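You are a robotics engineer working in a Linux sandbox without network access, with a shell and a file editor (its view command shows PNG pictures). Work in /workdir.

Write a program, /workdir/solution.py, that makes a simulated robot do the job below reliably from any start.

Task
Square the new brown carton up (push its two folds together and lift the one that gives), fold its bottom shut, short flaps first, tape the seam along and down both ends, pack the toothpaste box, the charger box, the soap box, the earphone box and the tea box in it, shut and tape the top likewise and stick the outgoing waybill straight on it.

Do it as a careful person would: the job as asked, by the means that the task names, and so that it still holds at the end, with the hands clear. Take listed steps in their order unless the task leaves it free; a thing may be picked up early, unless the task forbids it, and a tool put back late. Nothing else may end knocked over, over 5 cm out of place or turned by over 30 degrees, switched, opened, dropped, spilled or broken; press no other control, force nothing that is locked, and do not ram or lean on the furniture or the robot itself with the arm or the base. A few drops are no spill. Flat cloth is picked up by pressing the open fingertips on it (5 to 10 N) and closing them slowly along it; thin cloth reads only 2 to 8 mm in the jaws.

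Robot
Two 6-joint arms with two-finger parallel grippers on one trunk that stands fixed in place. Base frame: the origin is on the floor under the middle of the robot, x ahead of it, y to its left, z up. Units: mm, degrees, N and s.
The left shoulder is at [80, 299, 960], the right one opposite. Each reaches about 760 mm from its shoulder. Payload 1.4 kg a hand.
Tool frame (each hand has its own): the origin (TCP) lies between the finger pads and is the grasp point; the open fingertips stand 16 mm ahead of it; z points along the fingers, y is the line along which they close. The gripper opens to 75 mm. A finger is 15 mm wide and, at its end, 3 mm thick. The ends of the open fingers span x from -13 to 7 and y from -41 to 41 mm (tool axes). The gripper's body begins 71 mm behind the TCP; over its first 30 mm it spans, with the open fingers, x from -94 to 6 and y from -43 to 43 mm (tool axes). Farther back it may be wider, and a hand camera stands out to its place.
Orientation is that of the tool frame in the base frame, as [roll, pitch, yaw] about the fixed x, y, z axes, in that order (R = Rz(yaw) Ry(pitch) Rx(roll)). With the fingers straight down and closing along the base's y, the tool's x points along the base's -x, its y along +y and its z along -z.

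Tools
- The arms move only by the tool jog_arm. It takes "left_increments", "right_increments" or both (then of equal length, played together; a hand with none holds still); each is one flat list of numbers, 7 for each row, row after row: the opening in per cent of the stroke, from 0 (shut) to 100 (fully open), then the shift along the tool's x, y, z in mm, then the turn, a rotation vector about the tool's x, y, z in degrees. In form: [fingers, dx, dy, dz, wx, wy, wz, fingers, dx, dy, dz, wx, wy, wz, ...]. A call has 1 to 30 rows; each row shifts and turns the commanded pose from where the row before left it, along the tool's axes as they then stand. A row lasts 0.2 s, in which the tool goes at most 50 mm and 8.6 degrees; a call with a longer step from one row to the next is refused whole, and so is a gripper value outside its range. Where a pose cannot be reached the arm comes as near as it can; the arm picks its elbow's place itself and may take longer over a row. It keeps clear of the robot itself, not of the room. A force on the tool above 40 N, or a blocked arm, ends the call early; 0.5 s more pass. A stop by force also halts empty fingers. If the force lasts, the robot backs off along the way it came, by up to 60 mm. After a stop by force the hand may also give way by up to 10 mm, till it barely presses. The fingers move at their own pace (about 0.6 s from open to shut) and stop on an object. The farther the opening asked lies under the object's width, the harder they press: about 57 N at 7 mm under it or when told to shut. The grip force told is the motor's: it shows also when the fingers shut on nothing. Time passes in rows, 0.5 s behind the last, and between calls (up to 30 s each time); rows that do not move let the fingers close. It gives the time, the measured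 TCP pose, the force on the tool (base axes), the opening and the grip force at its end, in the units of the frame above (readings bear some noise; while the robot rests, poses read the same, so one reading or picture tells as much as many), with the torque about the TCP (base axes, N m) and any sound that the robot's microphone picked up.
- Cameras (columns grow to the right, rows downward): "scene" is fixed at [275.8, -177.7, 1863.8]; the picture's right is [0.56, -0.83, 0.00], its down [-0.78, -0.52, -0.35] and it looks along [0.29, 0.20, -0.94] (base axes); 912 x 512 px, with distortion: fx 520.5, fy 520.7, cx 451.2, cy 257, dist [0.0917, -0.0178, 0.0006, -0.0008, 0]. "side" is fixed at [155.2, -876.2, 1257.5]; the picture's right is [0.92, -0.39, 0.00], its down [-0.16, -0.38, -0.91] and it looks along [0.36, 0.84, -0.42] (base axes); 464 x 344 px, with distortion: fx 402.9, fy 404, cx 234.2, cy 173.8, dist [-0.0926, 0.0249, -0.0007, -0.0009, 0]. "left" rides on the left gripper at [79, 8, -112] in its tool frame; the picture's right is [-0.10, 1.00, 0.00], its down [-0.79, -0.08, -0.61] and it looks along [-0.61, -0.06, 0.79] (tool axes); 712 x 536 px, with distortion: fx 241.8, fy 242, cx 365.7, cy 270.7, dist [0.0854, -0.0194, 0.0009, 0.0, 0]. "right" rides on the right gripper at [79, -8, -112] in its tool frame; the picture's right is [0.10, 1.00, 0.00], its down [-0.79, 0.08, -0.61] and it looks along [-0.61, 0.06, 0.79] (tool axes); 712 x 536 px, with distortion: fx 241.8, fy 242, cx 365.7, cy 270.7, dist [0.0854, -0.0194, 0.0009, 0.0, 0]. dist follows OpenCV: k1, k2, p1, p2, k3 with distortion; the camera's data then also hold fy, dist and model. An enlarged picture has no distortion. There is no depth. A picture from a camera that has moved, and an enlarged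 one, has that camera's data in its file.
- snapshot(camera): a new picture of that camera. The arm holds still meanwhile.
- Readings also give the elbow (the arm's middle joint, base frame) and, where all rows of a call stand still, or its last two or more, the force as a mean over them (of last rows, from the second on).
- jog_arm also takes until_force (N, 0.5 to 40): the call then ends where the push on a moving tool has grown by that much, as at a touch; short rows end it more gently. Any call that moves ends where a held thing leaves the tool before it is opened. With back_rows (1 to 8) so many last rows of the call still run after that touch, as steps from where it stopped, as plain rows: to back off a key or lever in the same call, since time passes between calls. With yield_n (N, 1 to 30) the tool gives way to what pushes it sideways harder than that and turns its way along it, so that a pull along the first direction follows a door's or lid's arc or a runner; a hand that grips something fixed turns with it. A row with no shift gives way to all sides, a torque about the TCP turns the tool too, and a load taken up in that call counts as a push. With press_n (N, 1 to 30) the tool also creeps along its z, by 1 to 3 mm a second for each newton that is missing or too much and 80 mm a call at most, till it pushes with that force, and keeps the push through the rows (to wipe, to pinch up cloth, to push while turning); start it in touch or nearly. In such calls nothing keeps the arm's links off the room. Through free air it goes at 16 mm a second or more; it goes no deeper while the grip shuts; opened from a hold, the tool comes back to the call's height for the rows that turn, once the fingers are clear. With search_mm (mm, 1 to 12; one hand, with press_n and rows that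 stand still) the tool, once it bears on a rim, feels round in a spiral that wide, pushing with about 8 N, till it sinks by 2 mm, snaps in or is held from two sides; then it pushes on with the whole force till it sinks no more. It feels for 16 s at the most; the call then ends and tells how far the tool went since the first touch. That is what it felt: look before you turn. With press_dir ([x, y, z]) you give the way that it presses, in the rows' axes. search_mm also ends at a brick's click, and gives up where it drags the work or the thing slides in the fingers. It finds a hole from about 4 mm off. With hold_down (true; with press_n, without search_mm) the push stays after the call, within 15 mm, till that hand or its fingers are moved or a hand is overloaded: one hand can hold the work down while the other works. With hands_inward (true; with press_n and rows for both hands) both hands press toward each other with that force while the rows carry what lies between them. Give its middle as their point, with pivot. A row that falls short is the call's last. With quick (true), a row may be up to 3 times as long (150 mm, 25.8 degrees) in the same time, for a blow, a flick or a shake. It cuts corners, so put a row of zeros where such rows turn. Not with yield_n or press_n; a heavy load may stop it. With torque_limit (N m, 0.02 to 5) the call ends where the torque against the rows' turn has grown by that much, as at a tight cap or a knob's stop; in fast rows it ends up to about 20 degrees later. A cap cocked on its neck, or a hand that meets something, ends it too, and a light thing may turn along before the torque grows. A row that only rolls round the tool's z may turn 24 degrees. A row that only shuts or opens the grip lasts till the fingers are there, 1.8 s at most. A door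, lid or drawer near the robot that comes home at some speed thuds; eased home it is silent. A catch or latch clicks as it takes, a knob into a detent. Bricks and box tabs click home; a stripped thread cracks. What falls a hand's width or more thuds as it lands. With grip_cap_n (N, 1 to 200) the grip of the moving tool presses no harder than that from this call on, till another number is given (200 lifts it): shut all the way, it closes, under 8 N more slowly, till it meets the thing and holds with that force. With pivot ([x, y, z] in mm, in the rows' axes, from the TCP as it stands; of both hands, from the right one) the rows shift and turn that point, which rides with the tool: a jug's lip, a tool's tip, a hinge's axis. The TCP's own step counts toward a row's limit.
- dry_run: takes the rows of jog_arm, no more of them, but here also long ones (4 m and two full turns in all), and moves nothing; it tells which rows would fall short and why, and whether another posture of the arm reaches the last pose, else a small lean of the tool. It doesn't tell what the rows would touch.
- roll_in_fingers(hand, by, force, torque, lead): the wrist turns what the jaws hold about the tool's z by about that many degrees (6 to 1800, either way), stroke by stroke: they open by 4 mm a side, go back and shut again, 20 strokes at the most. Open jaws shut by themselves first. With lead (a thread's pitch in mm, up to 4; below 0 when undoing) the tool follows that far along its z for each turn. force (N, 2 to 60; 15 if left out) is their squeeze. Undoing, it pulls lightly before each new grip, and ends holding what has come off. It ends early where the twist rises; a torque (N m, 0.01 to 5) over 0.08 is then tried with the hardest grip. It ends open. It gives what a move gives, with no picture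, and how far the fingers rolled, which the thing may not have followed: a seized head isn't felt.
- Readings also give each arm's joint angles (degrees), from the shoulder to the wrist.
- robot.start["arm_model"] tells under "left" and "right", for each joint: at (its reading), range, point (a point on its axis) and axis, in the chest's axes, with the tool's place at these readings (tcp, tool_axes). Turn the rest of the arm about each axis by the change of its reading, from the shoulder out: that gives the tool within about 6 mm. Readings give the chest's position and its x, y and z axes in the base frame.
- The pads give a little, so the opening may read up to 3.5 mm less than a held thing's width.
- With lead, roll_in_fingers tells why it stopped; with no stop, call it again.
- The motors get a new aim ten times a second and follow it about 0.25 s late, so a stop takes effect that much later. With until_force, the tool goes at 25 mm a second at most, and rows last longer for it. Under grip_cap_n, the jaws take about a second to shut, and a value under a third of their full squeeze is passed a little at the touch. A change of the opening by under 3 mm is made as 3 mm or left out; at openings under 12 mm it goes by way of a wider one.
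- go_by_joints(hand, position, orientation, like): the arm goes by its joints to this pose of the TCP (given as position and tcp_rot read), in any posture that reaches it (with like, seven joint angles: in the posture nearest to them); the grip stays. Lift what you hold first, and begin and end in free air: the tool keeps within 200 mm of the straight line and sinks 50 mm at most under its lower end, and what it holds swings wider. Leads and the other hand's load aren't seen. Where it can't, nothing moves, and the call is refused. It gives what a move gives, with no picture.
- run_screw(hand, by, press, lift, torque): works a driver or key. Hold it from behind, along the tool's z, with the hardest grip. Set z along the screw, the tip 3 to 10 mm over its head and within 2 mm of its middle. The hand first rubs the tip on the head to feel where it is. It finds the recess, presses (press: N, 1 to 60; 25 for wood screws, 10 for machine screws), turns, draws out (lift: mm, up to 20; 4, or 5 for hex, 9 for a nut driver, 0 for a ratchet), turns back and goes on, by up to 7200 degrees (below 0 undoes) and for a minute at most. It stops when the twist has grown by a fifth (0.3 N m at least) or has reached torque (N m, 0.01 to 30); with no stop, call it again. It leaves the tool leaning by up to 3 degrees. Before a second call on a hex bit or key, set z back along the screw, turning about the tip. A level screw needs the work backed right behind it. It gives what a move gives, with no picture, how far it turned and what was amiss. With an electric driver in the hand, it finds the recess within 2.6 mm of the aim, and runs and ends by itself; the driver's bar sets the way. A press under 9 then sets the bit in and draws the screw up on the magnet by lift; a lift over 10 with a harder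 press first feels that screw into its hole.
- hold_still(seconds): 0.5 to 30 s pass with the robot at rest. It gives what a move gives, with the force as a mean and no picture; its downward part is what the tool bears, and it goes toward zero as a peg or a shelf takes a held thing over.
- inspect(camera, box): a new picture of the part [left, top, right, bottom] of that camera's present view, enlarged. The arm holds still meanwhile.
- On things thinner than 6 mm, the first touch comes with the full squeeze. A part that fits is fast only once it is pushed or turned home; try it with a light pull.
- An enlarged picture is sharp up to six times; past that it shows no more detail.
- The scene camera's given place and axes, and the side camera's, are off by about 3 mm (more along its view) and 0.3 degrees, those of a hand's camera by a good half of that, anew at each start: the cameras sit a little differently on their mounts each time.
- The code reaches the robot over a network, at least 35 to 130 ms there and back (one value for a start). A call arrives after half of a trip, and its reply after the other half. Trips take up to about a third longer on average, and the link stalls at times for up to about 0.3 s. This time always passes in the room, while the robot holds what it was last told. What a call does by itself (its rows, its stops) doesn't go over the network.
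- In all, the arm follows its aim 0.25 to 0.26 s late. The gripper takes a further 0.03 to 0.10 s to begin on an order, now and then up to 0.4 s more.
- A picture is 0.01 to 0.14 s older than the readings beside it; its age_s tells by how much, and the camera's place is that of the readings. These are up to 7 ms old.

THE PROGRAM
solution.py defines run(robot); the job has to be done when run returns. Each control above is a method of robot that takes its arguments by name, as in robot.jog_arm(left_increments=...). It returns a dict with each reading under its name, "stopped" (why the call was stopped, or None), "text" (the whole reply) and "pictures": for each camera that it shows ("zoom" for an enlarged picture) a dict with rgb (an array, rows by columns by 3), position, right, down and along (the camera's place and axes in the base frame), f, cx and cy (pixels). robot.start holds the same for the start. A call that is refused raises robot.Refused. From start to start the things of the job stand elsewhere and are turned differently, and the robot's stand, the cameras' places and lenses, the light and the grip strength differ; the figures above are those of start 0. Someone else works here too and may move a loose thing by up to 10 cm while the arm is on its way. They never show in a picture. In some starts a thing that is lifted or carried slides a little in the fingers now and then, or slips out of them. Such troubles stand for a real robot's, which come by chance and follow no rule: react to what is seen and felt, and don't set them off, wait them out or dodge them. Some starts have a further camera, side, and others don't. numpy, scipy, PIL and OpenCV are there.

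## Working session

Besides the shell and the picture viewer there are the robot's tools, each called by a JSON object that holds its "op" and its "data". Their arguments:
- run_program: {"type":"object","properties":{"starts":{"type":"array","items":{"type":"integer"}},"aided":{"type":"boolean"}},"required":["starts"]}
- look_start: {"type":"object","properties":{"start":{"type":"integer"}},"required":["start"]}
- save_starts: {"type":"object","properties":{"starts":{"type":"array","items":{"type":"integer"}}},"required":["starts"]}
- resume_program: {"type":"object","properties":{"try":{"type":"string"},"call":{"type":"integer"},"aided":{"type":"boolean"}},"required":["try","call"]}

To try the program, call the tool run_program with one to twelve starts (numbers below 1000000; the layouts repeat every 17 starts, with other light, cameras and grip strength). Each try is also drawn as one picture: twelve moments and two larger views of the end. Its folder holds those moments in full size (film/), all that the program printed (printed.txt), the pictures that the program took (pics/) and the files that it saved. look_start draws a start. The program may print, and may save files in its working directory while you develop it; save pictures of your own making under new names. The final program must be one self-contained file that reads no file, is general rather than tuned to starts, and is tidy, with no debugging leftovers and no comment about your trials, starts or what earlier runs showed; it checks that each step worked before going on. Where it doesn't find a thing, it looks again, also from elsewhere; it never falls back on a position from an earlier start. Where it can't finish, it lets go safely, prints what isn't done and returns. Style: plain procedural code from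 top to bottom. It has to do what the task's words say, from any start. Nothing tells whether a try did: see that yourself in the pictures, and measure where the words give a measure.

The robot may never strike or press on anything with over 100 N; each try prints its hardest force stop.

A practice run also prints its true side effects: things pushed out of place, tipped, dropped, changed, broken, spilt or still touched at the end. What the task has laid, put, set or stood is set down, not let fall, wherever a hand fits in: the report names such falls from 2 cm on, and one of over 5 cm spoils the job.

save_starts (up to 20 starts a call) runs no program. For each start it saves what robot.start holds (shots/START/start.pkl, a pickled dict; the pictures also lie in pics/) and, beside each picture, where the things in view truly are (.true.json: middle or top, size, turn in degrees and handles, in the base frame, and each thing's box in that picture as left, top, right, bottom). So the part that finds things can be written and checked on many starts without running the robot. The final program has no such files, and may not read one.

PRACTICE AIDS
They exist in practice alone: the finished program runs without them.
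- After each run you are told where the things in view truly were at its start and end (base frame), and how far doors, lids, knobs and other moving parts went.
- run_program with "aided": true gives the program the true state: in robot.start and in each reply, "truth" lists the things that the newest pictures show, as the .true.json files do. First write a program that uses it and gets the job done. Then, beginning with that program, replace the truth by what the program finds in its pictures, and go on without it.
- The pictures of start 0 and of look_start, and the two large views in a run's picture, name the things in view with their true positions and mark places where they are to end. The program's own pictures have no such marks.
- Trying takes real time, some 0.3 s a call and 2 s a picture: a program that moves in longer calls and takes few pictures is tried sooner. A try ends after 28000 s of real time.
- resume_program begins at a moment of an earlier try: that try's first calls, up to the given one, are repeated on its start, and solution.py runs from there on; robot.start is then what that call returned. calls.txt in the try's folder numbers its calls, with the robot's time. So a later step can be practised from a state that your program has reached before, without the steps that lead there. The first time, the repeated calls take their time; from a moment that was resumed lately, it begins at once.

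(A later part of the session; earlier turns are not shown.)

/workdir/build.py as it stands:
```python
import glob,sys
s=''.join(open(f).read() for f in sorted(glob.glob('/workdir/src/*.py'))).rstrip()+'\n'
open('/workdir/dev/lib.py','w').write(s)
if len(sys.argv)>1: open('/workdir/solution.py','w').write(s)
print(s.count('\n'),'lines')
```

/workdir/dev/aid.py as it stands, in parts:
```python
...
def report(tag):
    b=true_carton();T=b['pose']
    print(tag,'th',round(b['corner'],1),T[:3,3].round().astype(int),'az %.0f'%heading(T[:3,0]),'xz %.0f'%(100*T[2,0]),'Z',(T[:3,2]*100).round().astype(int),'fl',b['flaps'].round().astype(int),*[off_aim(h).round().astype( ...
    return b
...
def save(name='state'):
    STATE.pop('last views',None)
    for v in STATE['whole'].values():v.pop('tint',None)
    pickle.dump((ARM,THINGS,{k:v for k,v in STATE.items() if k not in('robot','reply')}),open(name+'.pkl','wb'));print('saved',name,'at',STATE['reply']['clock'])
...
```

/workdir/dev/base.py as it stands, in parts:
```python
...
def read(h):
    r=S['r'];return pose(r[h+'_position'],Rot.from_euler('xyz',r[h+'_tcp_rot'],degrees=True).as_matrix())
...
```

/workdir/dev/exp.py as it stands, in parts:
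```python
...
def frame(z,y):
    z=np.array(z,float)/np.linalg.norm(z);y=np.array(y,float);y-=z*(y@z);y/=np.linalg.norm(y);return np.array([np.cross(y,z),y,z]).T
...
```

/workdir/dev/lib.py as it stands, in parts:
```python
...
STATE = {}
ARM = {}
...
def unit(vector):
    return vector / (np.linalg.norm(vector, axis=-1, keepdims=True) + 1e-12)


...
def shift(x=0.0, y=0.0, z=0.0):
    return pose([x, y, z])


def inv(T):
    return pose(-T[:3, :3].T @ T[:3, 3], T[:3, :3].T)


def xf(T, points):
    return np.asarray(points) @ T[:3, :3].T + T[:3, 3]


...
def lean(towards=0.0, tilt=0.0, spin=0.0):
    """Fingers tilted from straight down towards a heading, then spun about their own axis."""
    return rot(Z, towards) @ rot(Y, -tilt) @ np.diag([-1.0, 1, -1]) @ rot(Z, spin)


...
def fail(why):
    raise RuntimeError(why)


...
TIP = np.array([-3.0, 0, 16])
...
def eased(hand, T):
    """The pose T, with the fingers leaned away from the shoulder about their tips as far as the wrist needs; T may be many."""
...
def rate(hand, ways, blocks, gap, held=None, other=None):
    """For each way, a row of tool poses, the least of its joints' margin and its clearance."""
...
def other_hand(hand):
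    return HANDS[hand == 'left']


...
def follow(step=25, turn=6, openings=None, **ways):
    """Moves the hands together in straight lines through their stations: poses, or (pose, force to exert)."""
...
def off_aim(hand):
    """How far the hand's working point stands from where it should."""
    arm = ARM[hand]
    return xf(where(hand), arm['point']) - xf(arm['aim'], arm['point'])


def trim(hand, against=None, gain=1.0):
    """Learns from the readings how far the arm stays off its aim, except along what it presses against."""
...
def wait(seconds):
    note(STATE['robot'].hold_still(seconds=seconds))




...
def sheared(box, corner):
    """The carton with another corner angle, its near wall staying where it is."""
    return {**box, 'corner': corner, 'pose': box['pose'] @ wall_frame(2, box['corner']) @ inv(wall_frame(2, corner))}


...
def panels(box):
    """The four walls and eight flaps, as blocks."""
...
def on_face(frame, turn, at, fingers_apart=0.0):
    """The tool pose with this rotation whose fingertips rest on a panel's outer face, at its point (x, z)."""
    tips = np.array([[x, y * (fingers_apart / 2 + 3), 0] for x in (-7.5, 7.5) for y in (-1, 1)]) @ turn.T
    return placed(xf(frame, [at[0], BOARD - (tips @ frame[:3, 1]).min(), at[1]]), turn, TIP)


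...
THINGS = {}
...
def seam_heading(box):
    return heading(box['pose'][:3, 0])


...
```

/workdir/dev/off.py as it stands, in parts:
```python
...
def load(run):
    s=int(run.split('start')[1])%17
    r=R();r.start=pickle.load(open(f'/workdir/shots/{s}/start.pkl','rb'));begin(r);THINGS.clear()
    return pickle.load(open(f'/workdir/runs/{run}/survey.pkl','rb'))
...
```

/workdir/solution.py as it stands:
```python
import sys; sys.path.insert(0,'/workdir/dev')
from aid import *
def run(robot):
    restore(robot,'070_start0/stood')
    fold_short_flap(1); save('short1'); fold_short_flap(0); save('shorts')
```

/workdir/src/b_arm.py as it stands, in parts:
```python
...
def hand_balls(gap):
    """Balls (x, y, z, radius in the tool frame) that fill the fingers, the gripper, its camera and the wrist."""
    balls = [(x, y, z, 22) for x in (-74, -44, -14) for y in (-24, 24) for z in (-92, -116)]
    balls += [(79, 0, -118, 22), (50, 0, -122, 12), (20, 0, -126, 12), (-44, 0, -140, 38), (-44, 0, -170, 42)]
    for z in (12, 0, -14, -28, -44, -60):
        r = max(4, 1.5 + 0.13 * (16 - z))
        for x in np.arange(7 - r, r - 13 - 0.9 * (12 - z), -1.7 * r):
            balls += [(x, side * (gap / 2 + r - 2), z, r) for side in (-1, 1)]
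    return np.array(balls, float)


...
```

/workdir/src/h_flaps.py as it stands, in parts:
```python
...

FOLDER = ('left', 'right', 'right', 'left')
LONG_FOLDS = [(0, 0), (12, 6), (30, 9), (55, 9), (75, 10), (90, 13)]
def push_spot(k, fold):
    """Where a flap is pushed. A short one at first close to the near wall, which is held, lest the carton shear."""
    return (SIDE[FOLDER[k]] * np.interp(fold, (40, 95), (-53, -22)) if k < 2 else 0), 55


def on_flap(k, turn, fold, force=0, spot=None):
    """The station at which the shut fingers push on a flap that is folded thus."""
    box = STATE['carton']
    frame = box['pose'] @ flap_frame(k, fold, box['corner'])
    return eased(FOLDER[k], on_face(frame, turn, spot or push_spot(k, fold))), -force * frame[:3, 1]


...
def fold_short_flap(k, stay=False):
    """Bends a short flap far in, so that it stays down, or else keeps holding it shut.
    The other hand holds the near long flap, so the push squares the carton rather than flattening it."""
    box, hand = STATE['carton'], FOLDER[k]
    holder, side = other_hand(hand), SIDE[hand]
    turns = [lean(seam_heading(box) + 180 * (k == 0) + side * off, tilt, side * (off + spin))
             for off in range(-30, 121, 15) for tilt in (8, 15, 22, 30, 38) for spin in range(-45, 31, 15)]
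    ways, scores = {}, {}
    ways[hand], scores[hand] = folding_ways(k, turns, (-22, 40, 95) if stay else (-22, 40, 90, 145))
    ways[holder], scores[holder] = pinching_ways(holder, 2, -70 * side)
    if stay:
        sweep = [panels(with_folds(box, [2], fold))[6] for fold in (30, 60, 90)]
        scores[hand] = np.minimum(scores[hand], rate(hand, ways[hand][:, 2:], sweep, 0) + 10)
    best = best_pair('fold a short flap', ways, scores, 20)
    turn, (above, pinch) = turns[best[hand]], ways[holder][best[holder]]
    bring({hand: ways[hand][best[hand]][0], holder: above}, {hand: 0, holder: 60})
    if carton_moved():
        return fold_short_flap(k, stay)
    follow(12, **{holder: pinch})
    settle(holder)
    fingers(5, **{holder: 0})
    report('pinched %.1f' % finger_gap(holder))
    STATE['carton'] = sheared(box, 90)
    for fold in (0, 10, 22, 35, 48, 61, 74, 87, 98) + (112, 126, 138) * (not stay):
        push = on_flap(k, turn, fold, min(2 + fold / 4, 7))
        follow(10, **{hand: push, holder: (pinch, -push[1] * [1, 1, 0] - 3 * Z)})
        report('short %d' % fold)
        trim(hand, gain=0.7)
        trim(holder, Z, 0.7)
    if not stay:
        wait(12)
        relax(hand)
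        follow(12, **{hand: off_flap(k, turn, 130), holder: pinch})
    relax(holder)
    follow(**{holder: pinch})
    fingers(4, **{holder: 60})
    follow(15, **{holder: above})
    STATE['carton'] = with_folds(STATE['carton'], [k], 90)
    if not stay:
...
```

```bash
cd /workdir; head -18 runs/074_start0/printed.txt
```

```text
fold a short flap 17 (np.int64(13), np.int64(31))
pinched 2.6 th 80.5 [417 -36 876] az 142 xz -0 Z [  0   0 100] fl [0 1 0 1 1 0 1 0] [-1  1  0] [1 1 0] give 3 4
short 0 th 84.9 [413 -31 876] az 143 xz -0 Z [  0   0 100] fl [ 0 11  0  1  1  0  1  0] [0 1 0] [-3 -1 -4] give 12 14
short 10 th 86.0 [412 -29 877] az 143 xz -0 Z [  0   0 100] fl [ 0 18  0  1  1  0  0  0] [1 2 0] [-5  4 -2] give 7 20
short 22 th 93.5 [404 -23 877] az 143 xz -0 Z [  0   0 100] fl [ 0 29 -1  1  1  0  0  0] [1 2 0] [-15   5  -5] give 18 23
short 35 th 93.3 [405 -23 876] az 143 xz -0 Z [  0   0 100] fl [ 0 31 -1  1  1  0  0  0] [1 2 0] [-5  0 -2] give 14 21
short 48 th 93.1 [405 -22 876] az 143 xz -0 Z [  0   0 100] fl [ 0 36 -1  1  1  0  0  0] [0 2 0] [ 3 -2  1] give 9 23
short 61 th 94.4 [404 -21 876] az 143 xz 0 Z [  0   0 100] fl [ 0 44 -1  1  1  0  0  0] [0 2 0] [10 -4  1] give 7 30
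short 74 th 94.4 [404 -21 876] az 143 xz 0 Z [  0   0 100] fl [ 0 44 -1  1  1  0  0  0] [ 0  2 -1] [19 -8  8] give 11 46
short 87 th 94.4 [404 -21 876] az 143 xz 0 Z [  0   0 100] fl [ 0 46 -1  1  1  0  0  0] [-1  1 -1] [ 25 -12  12] give 18 56
short 98 th 94.3 [404 -21 876] az 143 xz 0 Z [  0   0 100] fl [ 0 48 -1  1  1  0  0  0] [-2  2 -1] [ 27 -13  16] give 24 76
short 112 th 94.2 [404 -21 876] az 143 xz 0 Z [  0   0 100] fl [ 0 49 -1  1  1  0  0  0] [-2  2 -1] [ 33 -11  20] give 32 95
short 126 th 94.2 [404 -21 876] az 143 xz 0 Z [  0   0 100] fl [ 0 49 -1  1  1  0  0  0] [-2  2 -2] [ 37 -12  24] give 39 103
short 138 th 94.3 [403 -21 876] az 143 xz 0 Z [  0   0 100] fl [ 0 50 -2  1  1  0  0  0] [-4  2 -2] [ 34 -10  27] give 44 115
  found [394. -29.] 142.7 90.4 [ 0. 90.  0.  0.  0.  0.  0.  0.] 0.91
short rest th 93.2 [401 -25 876] az 142 xz 0 Z [  0   0 100] fl [ 0 28  0  1  1  0  1  0] [-1  1 -2] [0 3 1] give 5 7
saved short1 at 391.0
fold a short flap 7 (np.int64(44), np.int64(6))
```

```bash
cd /workdir; python3 - <<'EOF'
s=open('/workdir/src/h_flaps.py').read()
s=s.replace("if k < 2 else 0), 55","if k < 2 else 0), 58")
s=s.replace("    return eased(FOLDER[k], on_face(frame, turn, spot or push_spot(k, fold))), -force * frame[:3, 1]\n","""    return eased(FOLDER[k], on_face(frame @ shift(0, -FLEX * force), turn, spot or push_spot(k, fold))), -force * frame[:3, 1]


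def push_flap(k, turn, last, anchor):
    \"\"\"Folds a flap step by step, going on only when the fingers have caught up. anchor gives the other hand's station for a push.\"\"\"
    hand, fold = FOLDER[k], 0
    for _ in range(30):
        push = on_flap(k, turn, fold, min(2 + fold / 5, 7.5 + 1.5 * (k > 1)))
        follow(10, **{hand: push, other_hand(hand): anchor(push[1])})
        report('flap %d %d' % (k, fold))
        lag = -off_aim(hand) @ unit(push[1])
        trim(hand, gain=0.8)
        trim(other_hand(hand), Z, 0.7)
        if lag < 6 and fold == last:
            return
        fold = min(last, fold + 13 * (lag < 6))
    fail('a flap does not fold')
""")
old=s[s.index("    for fold in (0, 10, 22, 35"):s.index("    if not stay:\n        wait(12)")]
s=s.replace(old,"    push_flap(k, turn, 92 if stay else 138, lambda push: (pinch, -push * [1, 1, 0] - 3 * Z))\n")
s=s.replace("FOLDER = (","FLEX = 0.7      # mm by which fingers and card give for each N, unseen by the motors\nFOLDER = (")
open('/workdir/src/h_flaps.py','w').write(s)
EOF
python3 build.py
```

```text
1669 lines
```

{"op": "resume_program", "data": {"try": "070_start0", "call": 212, "aided": true}}

```text
start 0: the program crashed; ended at 382 s after 103 calls; force stops 0; side effects: send carton right bottom is still touched; send carton front bottom is still touched; picture: runs/075_start0/film.png
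truly, at the start (base frame, mm): new brown carton middle [505.0, 99.0, 752.0], turned -68.0 degrees; toothpaste box middle [484.0, 305.0, 767.0], turned -7.0 degrees; new brown carton inside top [463.0, 82.0, 828.0], turned -68.0 degrees; charger box middle [617.0, 342.0, 767.0], turned -9.0 degrees; soap box middle [493.0, 398.0, 765.0], turned 154.0 degrees; earphone box middle [725.0, 379.0, 764.0], turned 6.0 degrees; tea box middle [676.0, 196.0, 770.0], turned 105.0 degrees; outgoing waybill middle [545.0, -448.0, 825.0], turned -69.0 degrees; new brown carton front bottom flap middle [422.0, 66.0, 752.0], turned to 0.0 degrees (shut 90.0, open 0.0); new brown carton left bottom flap middle [413.0, 100.0, 758.0], turned to 0.0 degrees (shut 90.0, open 0.0); new brown carton back bottom flap middle [478.0, -74.0, 761.0], turned to 0.0 degrees (shut 90.0, open 0.0); new brown carton left wall middle [492.0, 131.0, 758.0], turned to 2.0 degrees (shut 90.0, open 0.0); new brown carton right bottom flap middle [495.0, -105.0, 754.0], turned to -0.0 degrees (shut 90.0, open 0.0); door lever middle [189.0, 572.0, 1021.0], turned to -0.0 degrees (shut 0.0, open 40.0); new brown carton left top flap middle [571.0, 163.0, 758.0], turned to 0.0 degrees (shut 90.0, open 0.0); new brown carton back wall middle [560.0, -41.0, 761.0], turned to 178.0 degrees (shut 90.0, open 0.0)
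truly, at the end (base frame, mm): new brown carton middle [365.0, -85.0, 877.0], turned -37.0 degrees; toothpaste box middle [484.0, 305.0, 767.0], turned -7.0 degrees; new brown carton inside top [411.0, -23.0, 921.0], turned -37.0 degrees; charger box middle [617.0, 342.0, 767.0], turned -9.0 degrees; soap box middle [493.0, 398.0, 765.0], turned 154.0 degrees; earphone box middle [725.0, 379.0, 764.0], turned 6.0 degrees; tea box middle [676.0, 196.0, 770.0], turned 105.0 degrees; outgoing waybill middle [545.0, -448.0, 825.0], turned -69.0 degrees; new brown carton right bottom flap middle [472.0, -67.0, 922.0], turned to 92.3 degrees (shut 90.0, open 0.0); new brown carton front bottom flap middle [365.0, -85.0, 965.0], turned to -1.1 degrees (shut 90.0, open 0.0); new brown carton right wall middle [502.0, -91.0, 876.0], turned to 88.8 degrees (shut 90.0, open 0.0); new brown carton left bottom flap middle [323.0, 43.0, 962.0], turned to 0.0 degrees (shut 90.0, open 0.0); new brown carton left wall middle [323.0, 43.0, 877.0], turned to 88.8 degrees (shut 90.0, open 0.0); new brown carton back bottom flap middle [459.0, 36.0, 965.0], turned to 1.3 degrees (shut 90.0, open 0.0); new brown carton back wall middle [459.0, 37.0, 877.0], turned to 91.2 degrees (shut 90.0, open 0.0); new brown carton right top flap middle [502.0, -91.0, 791.0], turned to 0.2 degrees (shut 90.0, open 0.0)
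truly, parts that move: new brown carton front bottom flap turns from 90 (shut) to 0 (open) degrees: 0 at the start, -1.2 to 0.3 on the way, -1.1 at the end; new brown carton left bottom flap turns from 90 (shut) to 0 (open) degrees: 0 at the start, 0 to 0 on the way, 0 at the end; new brown carton back bottom flap turns from 90 (shut) to 0 (open) degrees: 0 at the start, 0 to 1.4 on the way, 1.3 at the end; new brown carton left wall turns from 90 (shut) to 0 (open) degrees: 2 at the start, 2 to 93.9 on the way, 88.8 at the end; new brown carton right bottom flap turns from 90 (shut) to 0 (open) degrees: -0 at the start, -0 to 92.5 on the way, 92.3 at the end; door lever turns from 0 (shut) to 40 (open) degrees: -0 at the start, -0 to -0 on the way, -0 at the end; new brown carton left top flap turns from 90 (shut) to 0 (open) degrees: 0 at the start, 0 to 1.2 on the way, 1.2 at the end; new brown carton back wall turns from 90 (shut) to 0 (open) degrees: 178 at the start, 86.1 to 178 on the way, 91.2 at the end
 [-5 -6 12] give 40 105
flap 1 117 th 89.6 [414 -20 876] az 143 xz 0 Z [  0   0 100] fl [ 0 92 -1  1  1  0  1  0] [3 5 0] [ -7 -13  24] give 44 125
flap 1 117 th 88.9 [413 -22 876] az 143 xz 0 Z [  0   0 100] fl [ 0 92 -1  1  1  0  1  0] [2 4 0] [ -7 -14  24] give 46 129
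flap 1 117 th 88.9 [413 -22 876] az 143 xz 0 Z [  0   0 100] fl [ 0 92 -1  1  1  0  1  0] [1 4 0] [ -7 -14  24] give 48 129
flap 1 117 th 88.9 [413 -22 876] az 143 xz 0 Z [  0   0 100] fl [ 0 92 -1  1  1  0  1  0] [1 4 0] [ -7 -15  24] give 49 128
flap 1 117 th 88.9 [413 -23 876] az 143 xz 0 Z [  0   0 100] fl [ 0 92 -1  1  1  0  1  0] [1 3 0] [ -7 -15  24] give 51 128
flap 1 117 th 88.9 [413 -23 876] az 143 xz 0 Z [  0   0 100] fl [ 0 92 -1  1  1  0  1  0] [0 2 0] [ -8 -15  24] give 52 128
flap 1 117 th 88.8 [413 -23 876] az 143 xz 1 Z [  0   0 100] fl [ 0 92 -1  1  1  0  1  0] [0 2 0] [ -8 -15  24] give 52 128
flap 1 117 th 88.8 [413 -24 877] az 143 xz 1 Z [  0  -1 100] fl [ 0 92 -1  1  1  0  1  0] [0 2 0] [ -8 -15  24] give 53 128
flap 1 117 th 88.8 [413 -24 877] az 143 xz 1 Z [  0  -1 100] fl [ 0 92 -1  1  1  0  1  0] [0 2 0] [ -8 -16  24] give 54 128
flap 1 117 th 88.8 [412 -24 877] az 143 xz 1 Z [  0   0 100] fl [ 0 92 -1  1  1  0  1  0] [0 1 0] [ -8 -15  24] give 55 127
flap 1 117 th 88.8 [412 -24 877] az 143 xz 1 Z [  0   0 100] fl [ 0 92 -1  1  1  0  1  0] [0 1 0] [ -8 -15  24] give 56 127
flap 1 117 th 88.8 [412 -24 877] az 143 xz 1 Z [  0   0 100] fl [ 0 92 -1  1  1  0  1  0] [0 1 0] [ -9 -14  24] give 57 126
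flap 1 117 th 88.8 [412 -24 877] az 143 xz 1 Z [  0   0 100] fl [ 0 92 -1  1  1  0  1  0] [0 1 0] [ -8 -15  24] give 58 126
Traceback (most recent call last):
  File "solution.py", line 5, in run
    fold_short_flap(1); save('short1'); fold_short_flap(0); save('shorts')
    ~~~~~~~~~~~~~~~^^^
  File "/workdir/dev/lib.py", line 1381, in fold_short_flap
    push_flap(k, turn, 92 if stay else 138, lambda push: (pinch, -push * [1, 1, 0] - 3 * Z))
    ~~~~~~~~~^^^^^^^^^^^^^^^^^^^^^^^^^^^^^^^^^^^^^^^^^^^^^^^^^^^^^^^^^^^^^^^^^^^^^^^^^^^^^^^
  File "/workdir/dev/lib.py", line 1319, in push_flap
    fail('a flap does not fold')
    ~~~~^^^^^^^^^^^^^^^^^^^^^^^^
  File "/workdir/dev/lib.py", line 104, in fail
    raise RuntimeError(why)
RuntimeError: a flap does not fold
```

```bash
cd /workdir; head -24 runs/075_start0/printed.txt
```

```text
fold a short flap 17 (np.int64(13), np.int64(31))
pinched 2.6 th 80.5 [417 -36 876] az 142 xz 0 Z [  0   0 100] fl [0 1 0 1 1 0 1 0] [-2  1  1] [-1 -1  4] give 4 6
flap 1 0 th 84.6 [413 -32 876] az 142 xz -0 Z [  0   0 100] fl [ 0 10  0  1  1  0  1  0] [-2  1  0] [-6 -1 -1] give 12 12
flap 1 13 th 87.0 [411 -29 876] az 143 xz -0 Z [  0   0 100] fl [ 0 21  0  1  1  0  1  0] [0 2 1] [-6  4 -3] give 8 18
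flap 1 26 th 92.8 [405 -24 876] az 143 xz 0 Z [  0   0 100] fl [ 0 33  0  1  1  0  1  0] [0 2 1] [-12   3  -5] give 18 25
flap 1 39 th 92.8 [405 -24 877] az 143 xz 0 Z [  0   0 100] fl [ 0 39  0  1  1  0  1  0] [0 1 1] [-2  1 -2] give 15 23
flap 1 52 th 93.9 [404 -23 877] az 143 xz 1 Z [  1   0 100] fl [ 0 45 -1  1  1  0  1  0] [-1  1  1] [ 5 -2  1] give 11 28
flap 1 65 th 93.3 [405 -23 877] az 143 xz 1 Z [  1   0 100] fl [ 0 59 -1  1  1  0  1  0] [-1  1  0] [ 2 -7  2] give 9 32
flap 1 78 th 92.1 [406 -24 877] az 143 xz 1 Z [  0  -1 100] fl [ 0 88 -1  1  1  0  1  0] [-1  1  0] [ -4 -10  -7] give 13 18
flap 1 91 th 88.1 [412 -25 877] az 143 xz 1 Z [  0   0 100] fl [ 0 90 -1  1  1  0  1  0] [-1  2  0] [ -1 -11   4] give 21 29
flap 1 104 th 87.9 [413 -23 877] az 144 xz 1 Z [  0   0 100] fl [ 0 89 -1  1  1  0  1  0] [ 0  3 -1] [  0 -10  14] give 29 41
flap 1 104 th 87.6 [414 -23 876] az 144 xz 1 Z [  0  -1 100] fl [ 0 89 -1  1  1  0  1  0] [ 0  4 -1] [ 0 -8 13] give 29 52
flap 1 104 th 87.6 [414 -22 876] az 144 xz 0 Z [  0  -1 100] fl [ 0 89 -1  1  1  0  1  0] [ 1  4 -1] [ 0 -8 13] give 29 62
flap 1 104 th 87.6 [414 -22 876] az 144 xz 0 Z [  0   0 100] fl [ 0 89 -1  1  1  0  1  0] [ 1  4 -1] [ 0 -7 12] give 29 71
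flap 1 104 th 87.5 [414 -22 876] az 144 xz 0 Z [  0   0 100] fl [ 0 89 -1  1  1  0  1  0] [ 0  4 -1] [ 0 -7 10] give 29 80
flap 1 104 th 87.5 [414 -22 876] az 144 xz 0 Z [  0   0 100] fl [ 0 89 -1  1  1  0  1  0] [ 0  4 -1] [ 0 -6  7] give 30 86
flap 1 117 th 89.1 [415 -18 876] az 144 xz 0 Z [  0  -1 100] fl [ 0 92 -1  1  1  0  1  0] [ 2  6 -2] [-4 -4 15] give 38 88
flap 1 117 th 89.1 [415 -18 876] az 144 xz 0 Z [  0  -1 100] fl [ 0 92 -1  1  1  0  1  0] [ 1  6 -2] [-5 -5 12] give 39 96
flap 1 117 th 90.0 [413 -20 876] az 143 xz -0 Z [  0   0 100] fl [ 0 89 -1  1  1  0  1  0] [ 1  5 -2] [-5 -6 12] give 40 105
flap 1 117 th 89.6 [414 -20 876] az 143 xz 0 Z [  0   0 100] fl [ 0 92 -1  1  1  0  1  0] [3 5 0] [ -7 -13  24] give 44 125
flap 1 117 th 88.9 [413 -22 876] az 143 xz 0 Z [  0   0 100] fl [ 0 92 -1  1  1  0  1  0] [2 4 0] [ -7 -14  24] give 46 129
flap 1 117 th 88.9 [413 -22 876] az 143 xz 0 Z [  0   0 100] fl [ 0 92 -1  1  1  0  1  0] [1 4 0] [ -7 -14  24] give 48 129
flap 1 117 th 88.9 [413 -22 876] az 143 xz 0 Z [  0   0 100] fl [ 0 92 -1  1  1  0  1  0] [1 4 0] [ -7 -15  24] give 49 128
flap 1 117 th 88.9 [413 -23 876] az 143 xz 0 Z [  0   0 100] fl [ 0 92 -1  1  1  0  1  0] [1 3 0] [ -7 -15  24] give 51 128
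```

```bash
cd /workdir; ls runs/075_start0/pics/*side.png | head -20 | tr '\n' ' '; python3 - <<'EOF'
from PIL import Image
import glob
R='/workdir/runs/075_start0/pics/'
fs=sorted(glob.glob(R+'*side.png'))
ims=[Image.open(fs[k]).crop((130,60,330,260)).resize((500,500),Image.LANCZOS) for k in (6,9,22)]
fs=sorted(glob.glob(R+'*scene.png'))
ims+=[Image.open(fs[k]).crop((320,230,540,450)).resize((500,500),Image.LANCZOS) for k in (6,9,22)]
W=Image.new('RGB',(1500,1000))
for i,m in enumerate(ims):W.paste(m,(500*(i%3),500*(i//3)))
W.save('/workdir/view/m.png')
EOF
```

```text
runs/075_start0/pics/263_side.png runs/075_start0/pics/266_side.png runs/075_start0/pics/269_side.png runs/075_start0/pics/272_side.png runs/075_start0/pics/275_side.png runs/075_start0/pics/278_side.png runs/075_start0/pics/281_side.png runs/075_start0/pics/284_side.png runs/075_start0/pics/287_side.png runs/075_start0/pics/290_side.png runs/075_start0/pics/293_side.png runs/075_start0/pics/296_side.png runs/075_start0/pics/299_side.png runs/075_start0/pics/302_side.png runs/075_start0/pics/305_side.png runs/075_start0/pics/308_side.png runs/075_start0/pics/311_side.png runs/075_start0/pics/314_side.png runs/075_start0/pics/317_side.png runs/075_start0/pics/320_side.png 
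```

View /workdir/view/m.png

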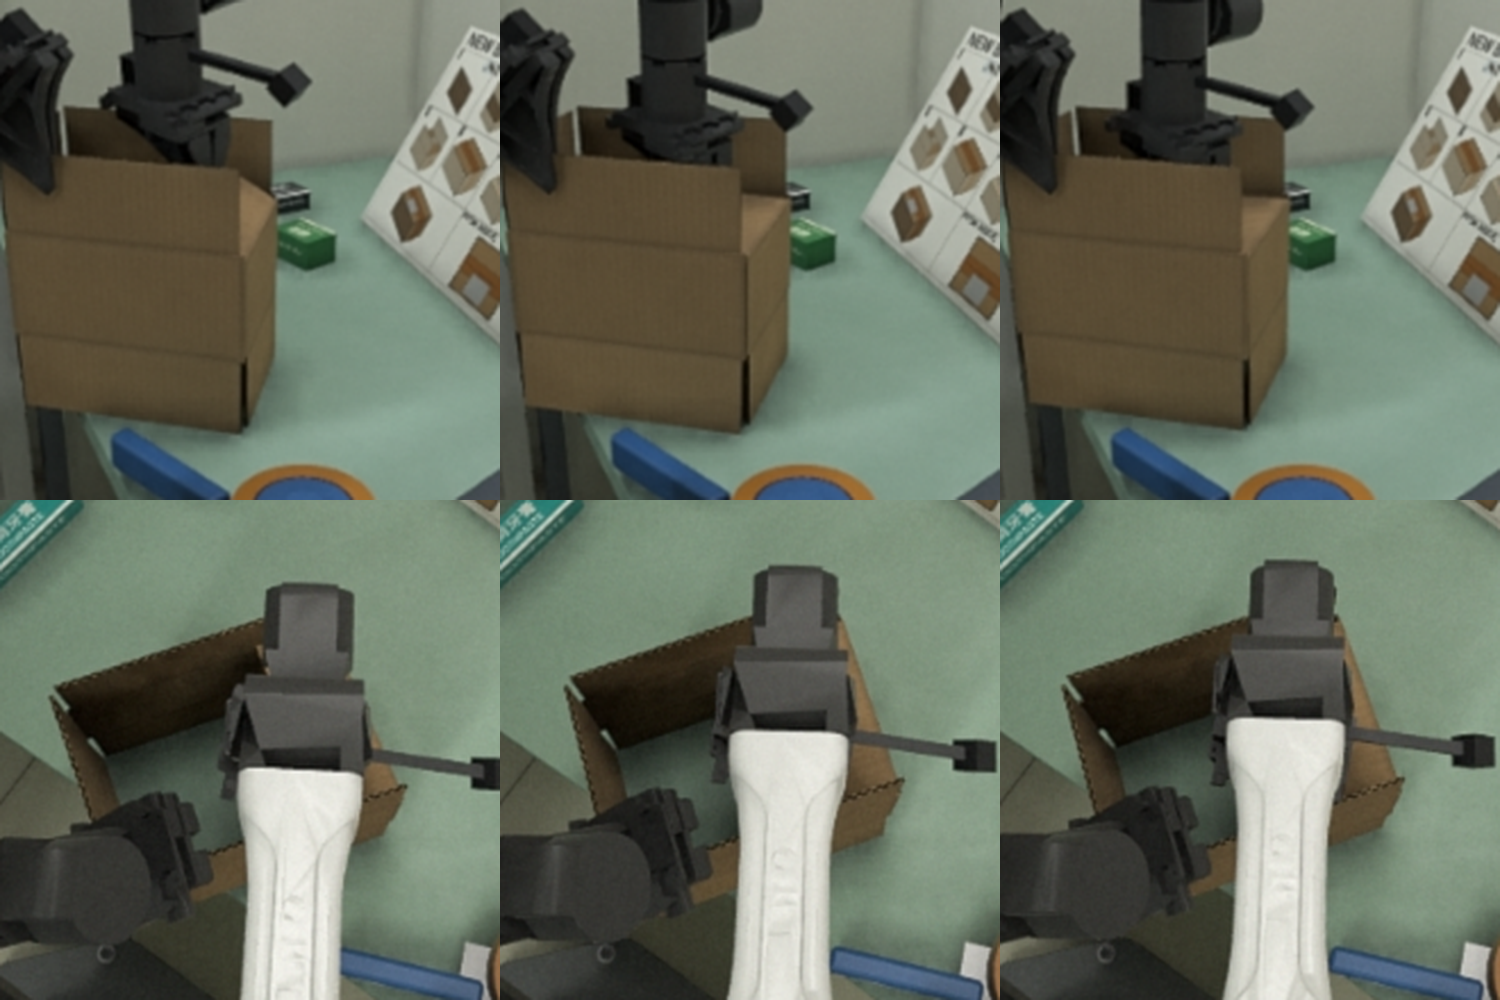

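```bash
cd /workdir; cat dev/fake.py; tail -3 runs/075_start0/calls.txt | cut -c1-600; cat > t19.py <<'EOF'
import sys; sys.path.insert(0,'/workdir/dev')
from lib import *
import pickle
np.set_printoptions(precision=1,suppress=True,linewidth=170)
a,t,s=pickle.load(open('/workdir/runs/070_start0/stood.pkl','rb'));ARM.update(a);THINGS.update(t);STATE.update(s)
box=STATE['carton'];k=1;side=-1
turns = [lean(seam_heading(box) + 180 * (k == 0) + side * off, tilt, side * (off + spin))
             for off in range(-30, 121, 15) for tilt in (8, 15, 22, 30, 38) for spin in range(-45, 31, 15)]
STATE['carton']=box=sheared(box,90)
for fold in (0,40,78,91,104,117,138,145):
    T=on_flap(1,turns[31],fold,7.5)[0];L=inv(box['pose'])@T
    print(fold,'tip',xf(L,TIP),'z',L[:3,2].round(2)*100,'x',L[:3,0]*100,'body',xf(L,[[x,y,-71] for x in(-94,6) for y in(-43,43)]).round().tolist(),rate('right',[[T]],panels(box)[6:8],0))
EOF
python3 t19.py
```

```text
from off import *
import copy
LAY=pickle.load(open('/workdir/dev/layouts.pkl','rb'))
GUNS={}
class Fake:
    class Refused(Exception):pass
    def __init__(s):
        s.T={h:PARKED[h].copy() for h in HANDS};s.gap={h:75. for h in HANDS};s.t=0;s.n=0;s.width={h:0 for h in HANDS};s.start=s.reply()
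    def reply(s):
        r=dict(stopped=None,text='',clock=s.t)
        for h in HANDS:
            T=links(h,ARM[h]['q'])[1] if h in ARM and s.n else s.T[h]
            r.update({h+'_position':T[:3,3],h+'_tcp_rot':Rotation.from_matrix(T[:3,:3]).as_euler('xyz',degrees=True),h+'_finger_gap':s.gap[h],h+'_contact_force':np.zeros(3),h+'_grip_force':0})
        return r
    def jog_arm(s,**k):
        s.n+=1
        for h in HANDS:
            if h+'_increments' in k:
                r=np.reshape(k[h+'_increments'],(-1,7));s.gap[h]=max(r[-1,0]*.75,s.width[h]);n=len(r)
        s.t+=.2*n+.6;return s.reply()
    def hold_still(s,seconds):s.t+=seconds;return s.reply()
def fake(layout):
    STATE.clear();ARM.clear();THINGS.clear();r=Fake();begin(r);L=copy.deepcopy(LAY[layout])
    THINGS.update(L['things']);STATE.update(walls=L['walls'],front=L['front'],left=L['left'],carton=flat_carton(*L['flat']))
    if 'gun' not in THINGS:THINGS['gun']=pose([L['front']+60,L['flat'][1]-300,TABLE])
    lib.report=lambda tag:None;lib.save=lambda n:0;lib.print=lambda *a:None
    lib.find_carton=lambda *a,**k:0
    lib.carton_moved=lambda:False
    def ft(name,hand):r.width[hand]=SHAPES[name][0]['size'][1]-1.5
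    lib.find_thing=ft
    lib.find_near=lambda *a:0
    lib.look=lambda *a,**k:None
    LOG.clear();lib.choose=quiet_choose
    return r
LOG=[]
def quiet_choose(what,options,scores):
    b=int(np.argmax(scores));LOG.append(f'{what.split()[0]}:{scores[b]:.0f}')
    if scores[b]<-2:fail('no room to '+what)
    return options[b]
313 382.2 s jog_arm
314 382.3 s snapshot
315 382.4 s snapshot
0 tip [-116.2   53.   105. ] z [ -2. -23. -97.] x [-87.5  47.6  -9.1] body [[-55.0, -7.0, 207.0], [-14.0, 66.0, 189.0], [-143.0, 41.0, 198.0], [-101.0, 114.0, 180.0]] [17.2]
40 tip [-75.5  53.   93.8] z [  2. -20. -98.] x [-87.2  47.6 -11.5] body [[-19.0, -10.0, 196.0], [23.0, 64.0, 183.0], [-106.0, 38.0, 185.0], [-64.0, 111.0, 171.0]] [17.1]
78 tip [-53.   31.6  58. ] z [  8. -11. -99.] x [-86.6  48.6 -12. ] body [[-2.0, -40.0, 158.0], [40.0, 34.0, 153.0], [-89.0, 8.0, 146.0], [-46.0, 83.0, 141.0]] [14.8]
91 tip [-52.   24.3  45.4] z [  8. -11. -99.] x [-86.6  48.6 -12.2] body [[-1.0, -48.0, 145.0], [41.0, 27.0, 140.0], [-88.0, 1.0, 133.0], [-45.0, 75.0, 128.0]] [13.3]
104 tip [-53.4  22.   34.1] z [  8. -11. -99.] x [-86.6  48.6 -12.1] body [[-3.0, -50.0, 134.0], [40.0, 25.0, 129.0], [-89.0, -1.0, 122.0], [-47.0, 73.0, 117.0]] [7.8]
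117 tip [-57.1  22.   23.1] z [ 10.  -6. -99.] x [-86.3  49.1 -11.3] body [[-8.0, -55.0, 120.0], [34.0, 20.0, 120.0], [-94.0, -6.0, 109.0], [-52.0, 69.0, 108.0]] [9.5]
138 tip [-67.6  22.    7.1] z [  9.  -6. -99.] x [-86.4  49.2 -11.1] body [[-18.0, -55.0, 104.0], [24.0, 20.0, 103.0], [-105.0, -6.0, 93.0], [-62.0, 69.0, 92.0]] [9.1]
145 tip [-72.4  22.    2.5] z [  9.  -6. -99.] x [-86.4  49.2 -11. ] body [[-23.0, -55.0, 99.0], [19.0, 20.0, 99.0], [-109.0, -6.0, 88.0], [-67.0, 69.0, 88.0]] [9.]
```

```bash
cd /workdir
python3 - <<'EOF'
s=open('/workdir/src/b_arm.py').read()
s=s.replace("    balls += [(79, 0, -118, 22),","    balls += [(x, y, z, 9) for x in (-87, -1) for y in (-36, 36) for z in (-78, -96)]\n    balls += [(79, 0, -118, 22),")
open('/workdir/src/b_arm.py','w').write(s)
s=open('/workdir/src/h_flaps.py').read()
s=s.replace("np.interp(fold, (40, 95), (-53, -22))","np.interp(fold, (40, 90), (-53, -8))").replace("(-22, 40, 90, 145))","(-22, 40, 100, 140))")
open('/workdir/src/h_flaps.py','w').write(s)
EOF
python3 build.py; cat t16.py
```

```text
1670 lines
import sys; sys.path.insert(0,'/workdir/dev')
from fake import *
for L in map(int,sys.argv[1:]):
    r=fake(L);site=work_site();t0=time.time()
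    def lying():STATE['carton']=set_down({**flat_carton(375,20,90),'corner':88},(site[0]-30,-20),rot(Z,90)@rot(X,-90))
    def bottom():STATE['carton']=set_down(carton(np.eye(4),88),site[:2],rot(Z,site[2]))
    def top():STATE['carton']=set_down(carton(np.eye(4),92,[0]*4+[90]*4),site[:2],rot(Z,site[2]))
    def tape():
        grip,stand=take_gun();hold_seam();lay_tape(grip);follow(12,right=shift(z=40)@ARM['right']['aim']);put('right','gun',stand,grip);park('left');park('right');LOG.append('|')
    for f in(lambda:move_gun(gun_stand()),lying,stand_up,bottom,lambda:fold_short_flaps(False),lambda:fold_long_flaps(False),tape,top,lambda:fold_short_flaps(True),lambda:fold_long_flaps(True),tape):
        try:f()
        except RuntimeError as e:
            import traceback;LOG.append('<'+str(e)+' @'+'>'.join(f.name for f in traceback.extract_tb(e.__traceback__)[1:4])+'>');break
    print(L,*LOG,round(time.time()-t0))
```

{"op": "resume_program", "data": {"try": "070_start0", "call": 212, "aided": true}}

```text
start 0: the program ran to its end; ended at 460 s after 146 calls; force stops 0; side effects: none; picture: runs/076_start0/film.png
truly, at the start (base frame, mm): new brown carton middle [505.0, 99.0, 752.0], turned -68.0 degrees; toothpaste box middle [484.0, 305.0, 767.0], turned -7.0 degrees; new brown carton inside top [463.0, 82.0, 828.0], turned -68.0 degrees; charger box middle [617.0, 342.0, 767.0], turned -9.0 degrees; soap box middle [493.0, 398.0, 765.0], turned 154.0 degrees; earphone box middle [725.0, 379.0, 764.0], turned 6.0 degrees; tea box middle [676.0, 196.0, 770.0], turned 105.0 degrees; outgoing waybill middle [545.0, -448.0, 825.0], turned -69.0 degrees; new brown carton front bottom flap middle [422.0, 66.0, 752.0], turned to 0.0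 degrees (shut 90.0, open 0.0); new brown carton left bottom flap middle [413.0, 100.0, 758.0], turned to 0.0 degrees (shut 90.0, open 0.0); new brown carton back bottom flap middle [478.0, -74.0, 761.0], turned to 0.0 degrees (shut 90.0, open 0.0); new brown carton left wall middle [492.0, 131.0, 758.0], turned to 2.0 degrees (shut 90.0, open 0.0); new brown carton right bottom flap middle [495.0, -105.0, 754.0], turned to -0.0 degrees (shut 90.0, open 0.0); door lever middle [189.0, 572.0, 1021.0], turned to -0.0 degrees (shut 0.0, open 40.0); new brown carton left top flap middle [571.0, 163.0, 758.0], turned to 0.0 degrees (shut 90.0, open 0.0); new brown carton back wall middle [560.0, -41.0, 761.0], turned to 178.0 degrees (shut 90.0, open 0.0)
truly, at the end (base frame, mm): new brown carton middle [393.0, -80.0, 876.0], turned -38.0 degrees; toothpaste box middle [484.0, 305.0, 767.0], turned -7.0 degrees; new brown carton inside top [441.0, -21.0, 921.0], turned -38.0 degrees; charger box middle [617.0, 342.0, 767.0], turned -9.0 degrees; soap box middle [493.0, 398.0, 765.0], turned 154.0 degrees; earphone box middle [725.0, 379.0, 764.0], turned 6.0 degrees; tea box middle [676.0, 196.0, 770.0], turned 105.0 degrees; outgoing waybill middle [545.0, -448.0, 825.0], turned -69.0 degrees; door lever middle [189.0, 572.0, 1021.0], turned to -0.0 degrees (shut 0.0, open 40.0); new brown carton front bottom flap middle [392.0, -82.0, 965.0], turned to -1.3 degrees (shut 90.0, open 0.0); blue tape gun middle [401.0, -307.0, 779.0], turned -69.0 degrees; new brown carton left wall middle [353.0, 49.0, 876.0], turned to 90.0 degrees (shut 90.0, open 0.0); new brown carton left bottom flap middle [383.0, 26.0, 923.0], turned to 89.0 degrees (shut 90.0, open 0.0); new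 brown carton front top flap middle [389.0, -85.0, 787.0], turned to -9.9 degrees (shut 90.0, open 0.0); new brown carton left top flap middle [354.0, 49.0, 791.0], turned to 1.1 degrees (shut 90.0, open 0.0); new brown carton right bottom flap middle [505.0, -72.0, 947.0], turned to 50.4 degrees (shut 90.0, open 0.0)
truly, parts that move: new brown carton front bottom flap turns from 90 (shut) to 0 (open) degrees: 0 at the start, -2.8 to 0.5 on the way, -1.3 at the end; new brown carton left bottom flap turns from 90 (shut) to 0 (open) degrees: 0 at the start, 0 to 145.4 on the way, 89 at the end; new brown carton back bottom flap turns from 90 (shut) to 0 (open) degrees: 0 at the start, -0.8 to 1.4 on the way, -0.7 at the end; new brown carton left wall turns from 90 (shut) to 0 (open) degrees: 2 at the start, 2 to 94.1 on the way, 90 at the end; new brown carton right bottom flap turns from 90 (shut) to 0 (open) degrees: -0 at the start, -0 to 87.9 on the way, 50.4 at the end; door lever turns from 0 (shut) to 40 (open) degrees: -0 at the start, -0 to -0 on the way, -0 at the end; new brown carton left top flap turns from 90 (shut) to 0 (open) degrees: 0 at the start, 0 to 1.2 on the way, 1.1 at the end; new brown carton back wall turns from 90 (shut) to 0 (open) degrees: 178 at the start, 85.9 to 178 on the way, 90 at the end
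-3 100] fl [ 0 86 -2  1  1  0  1  0] [0 0 0] [0 0 0] give 0 0
cut short: stopped in row 1 (left hand): the arm was blocked (arm near the other arm); the commanded pose is now the measured one
  found [432. -41.] 140.0 90.0 [ 0. 90.  0.  0.  0.  0.  0.  0.] 0.76
  found [432. -42.] 139.8 90.1 [ 0. 90.  0.  0.  0.  0.  0.  0.] 0.74
short rest th 87.6 [442 -32 876] az 143 xz 0 Z [  0   0 100] fl [ 0 51 -2  1  1  0 -9  0] [2 1 0] [  5   0 -16] give 8 19
saved short1 at 396.0
fold a short flap 7 (np.int64(51), np.int64(6))
pinched 2.6 th 87.7 [449 -30 876] az 140 xz -0 Z [  0   0 100] fl [ 0 51 -1  1  1  0 -9  0] [-1  1 -1] [5 3 4] give 6 21
flap 0 0 th 87.3 [448 -30 876] az 140 xz 0 Z [  0  -1 100] fl [ 6 51 -1  1  1  0 -9  0] [ 6 -3  2] [2 5 3] give 8 18
flap 0 13 th 86.9 [448 -31 876] az 140 xz 0 Z [  0  -1 100] fl [16 51 -1  0  1  0 -9  0] [2 0 0] [0 5 3] give 20 26
flap 0 26 th 86.7 [447 -33 877] az 140 xz 0 Z [  0  -1 100] fl [33 51 -1  0  1  0 -9  0] [ 3 -2 -2] [-2  5  3] give 28 33
flap 0 39 th 86.7 [448 -34 876] az 140 xz 0 Z [  0   0 100] fl [42 51 -1  0  1  0 -9  0] [-1  0 -1] [-1  3  3] give 21 29
flap 0 52 th 87.3 [449 -34 876] az 140 xz 0 Z [  0   0 100] fl [51 51 -1  0  1  0 -9  0] [-10  -5   2] [0 2 3] give 23 24
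flap 0 65 th 90.1 [452 -33 876] az 139 xz -0 Z [  0   0 100] fl [58 51 -1  0  1  0 -9  0] [-11  -4   4] [4 0 2] give 38 23
flap 0 65 th 90.8 [452 -33 876] az 138 xz 0 Z [ -1  -1 100] fl [61 51 -1  0  1  0 -9  0] [-8 -3  2] [ 5 -1  3] give 43 26
flap 0 78 th 92.2 [456 -30 876] az 138 xz -0 Z [ -1  -1 100] fl [95 51 -2 -1  1  0 -9  0] [ -4   2 -11] [9 0 3] give 39 27
flap 0 91 th 92.6 [451 -31 877] az 140 xz -1 Z [ -1   0 100] fl [111  51  -1  -1   1   0  -9   0] [  6  17 -11] [ 8 -1  4] give 30 27
flap 0 104 th 92.9 [440 -35 876] az 141 xz 0 Z [  0   0 100] fl [123  51   0  -1   1   0  -9   0] [  2  17 -11] [ 3 -5  4] give 27 21
flap 0 117 th 92.9 [440 -35 876] az 141 xz -0 Z [  0   0 100] fl [137  51   0  -1   1   0  -9   0] [ -6  10 -10] [ 3 -6  4] give 21 21
flap 0 130 th 92.7 [439 -35 876] az 141 xz -0 Z [  0   0 100] fl [140  51   0  -1   1   0  -9   0] [-7  5  0] [ 2 -5  4] give 19 22
flap 0 138 th 92.7 [438 -35 876] az 141 xz 0 Z [  0   0 100] fl [145  51   0  -1   1   0  -9   0] [-5  3  1] [ 2 -6  4] give 19 21
  found [432. -26.] 140.8 90.0 [90. 90.  0.  0.  0.  0.  0.  0.] 0.83
short rest th 90.0 [441 -20 876] az 141 xz 0 Z [  0   0 100] fl [ 89  50  -1  -1   1   0 -10   0] [2 0 0] [  5   0 -15] give 8 18
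saved shorts at 458.8
```

```bash
cd /workdir; head -20 runs/076_start0/printed.txt
```

```text
fold a short flap 14 (np.int64(11), np.int64(73))
pinched 2.6 th 80.5 [417 -35 876] az 143 xz -0 Z [  0   0 100] fl [0 0 0 1 1 0 1 0] [0 0 0] [-4 -1  0] give 2 7
flap 1 0 th 82.1 [416 -34 877] az 143 xz -0 Z [  0   0 100] fl [0 8 0 1 1 0 1 0] [ 0  0 -1] [-5  2 -2] give 6 10
flap 1 13 th 87.3 [412 -30 877] az 143 xz -1 Z [ -1   0 100] fl [ 0 19  0  1  1  0  1  0] [ 2  0 -1] [-5  3 -3] give 18 20
flap 1 26 th 89.0 [410 -29 877] az 143 xz -1 Z [ -1   0 100] fl [ 0 22  0  1  1  0  1  0] [ 2 -1  0] [ 1 -4 -1] give 29 40
flap 1 39 th 94.1 [405 -24 877] az 143 xz -1 Z [ -1   0 100] fl [ 0 38 -1  1  1  0  1  0] [ 2  0 -1] [0 3 1] give 25 36
flap 1 52 th 93.8 [405 -24 877] az 143 xz -0 Z [  0   0 100] fl [ 0 50 -1  1  1  0  1  0] [ 2  1 -1] [-4 -5  1] give 16 33
flap 1 65 th 92.4 [407 -23 876] az 143 xz 0 Z [  0   0 100] fl [ 0 67 -1  1  1  0  1  0] [ 2  1 -1] [-3 -3  0] give 8 34
flap 1 78 th 92.4 [407 -22 876] az 143 xz 0 Z [  0   0 100] fl [ 0 86 -1  1  1  0  1  0] [ 0  1 -1] [ -9 -11  -3] give 6 23
flap 1 91 th 90.2 [412 -17 876] az 144 xz 0 Z [  0   0 100] fl [ 0 85 -1  1  1  0  1  0] [ 3  5 -1] [ -6 -12   7] give 16 37
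flap 1 91 th 90.0 [413 -17 876] az 144 xz 0 Z [  0   0 100] fl [ 0 85 -1  1  1  0  1  0] [ 3  5 -2] [ -6 -11   7] give 18 45
flap 1 91 th 89.8 [413 -17 876] az 145 xz 0 Z [  0   0 100] fl [ 0 85 -1  1  1  0  1  0] [ 3  6 -2] [-5 -9  7] give 20 50
flap 1 91 th 89.7 [413 -16 876] az 145 xz 0 Z [  0   0 100] fl [ 0 85 -1  1  1  0  1  0] [ 3  5 -2] [-5 -9  6] give 23 55
flap 1 91 th 89.7 [413 -16 876] az 145 xz 0 Z [  0   0 100] fl [ 0 85 -1  1  1  0  1  0] [ 3  5 -2] [-5 -8  6] give 26 61
flap 1 104 th 89.7 [413 -16 876] az 145 xz 0 Z [  0   0 100] fl [ 0 87 -1  1  1  0  1  0] [ 2  5 -2] [-7 -9 15] give 34 72
flap 1 104 th 89.7 [413 -16 876] az 145 xz 0 Z [  0   0 100] fl [ 0 87 -1  1  1  0  1  0] [ 2  5 -2] [-9 -9 11] give 36 80
cut short: stopped in row 1 (left hand): the arm was blocked (arm near the other arm); the commanded pose is now the measured one
flap 1 104 th 90.8 [412 -18 876] az 144 xz -0 Z [  0   0 100] fl [ 0 84 -1  1  1  0  1  0] [0 0 0] [0 0 0] give 0 0
flap 1 117 th 90.3 [413 -17 876] az 144 xz 0 Z [  0   0 100] fl [ 0 88 -1  1  1  0  1  0] [ 3  6 -2] [-11 -15  25] give 32 58
flap 1 117 th 88.1 [418 -13 876] az 145 xz 1 Z [  0  -1 100] fl [ 0 86 -2  1  1  0  1  0] [ 6  9 -2] [-5 -8 20] give 34 73
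```

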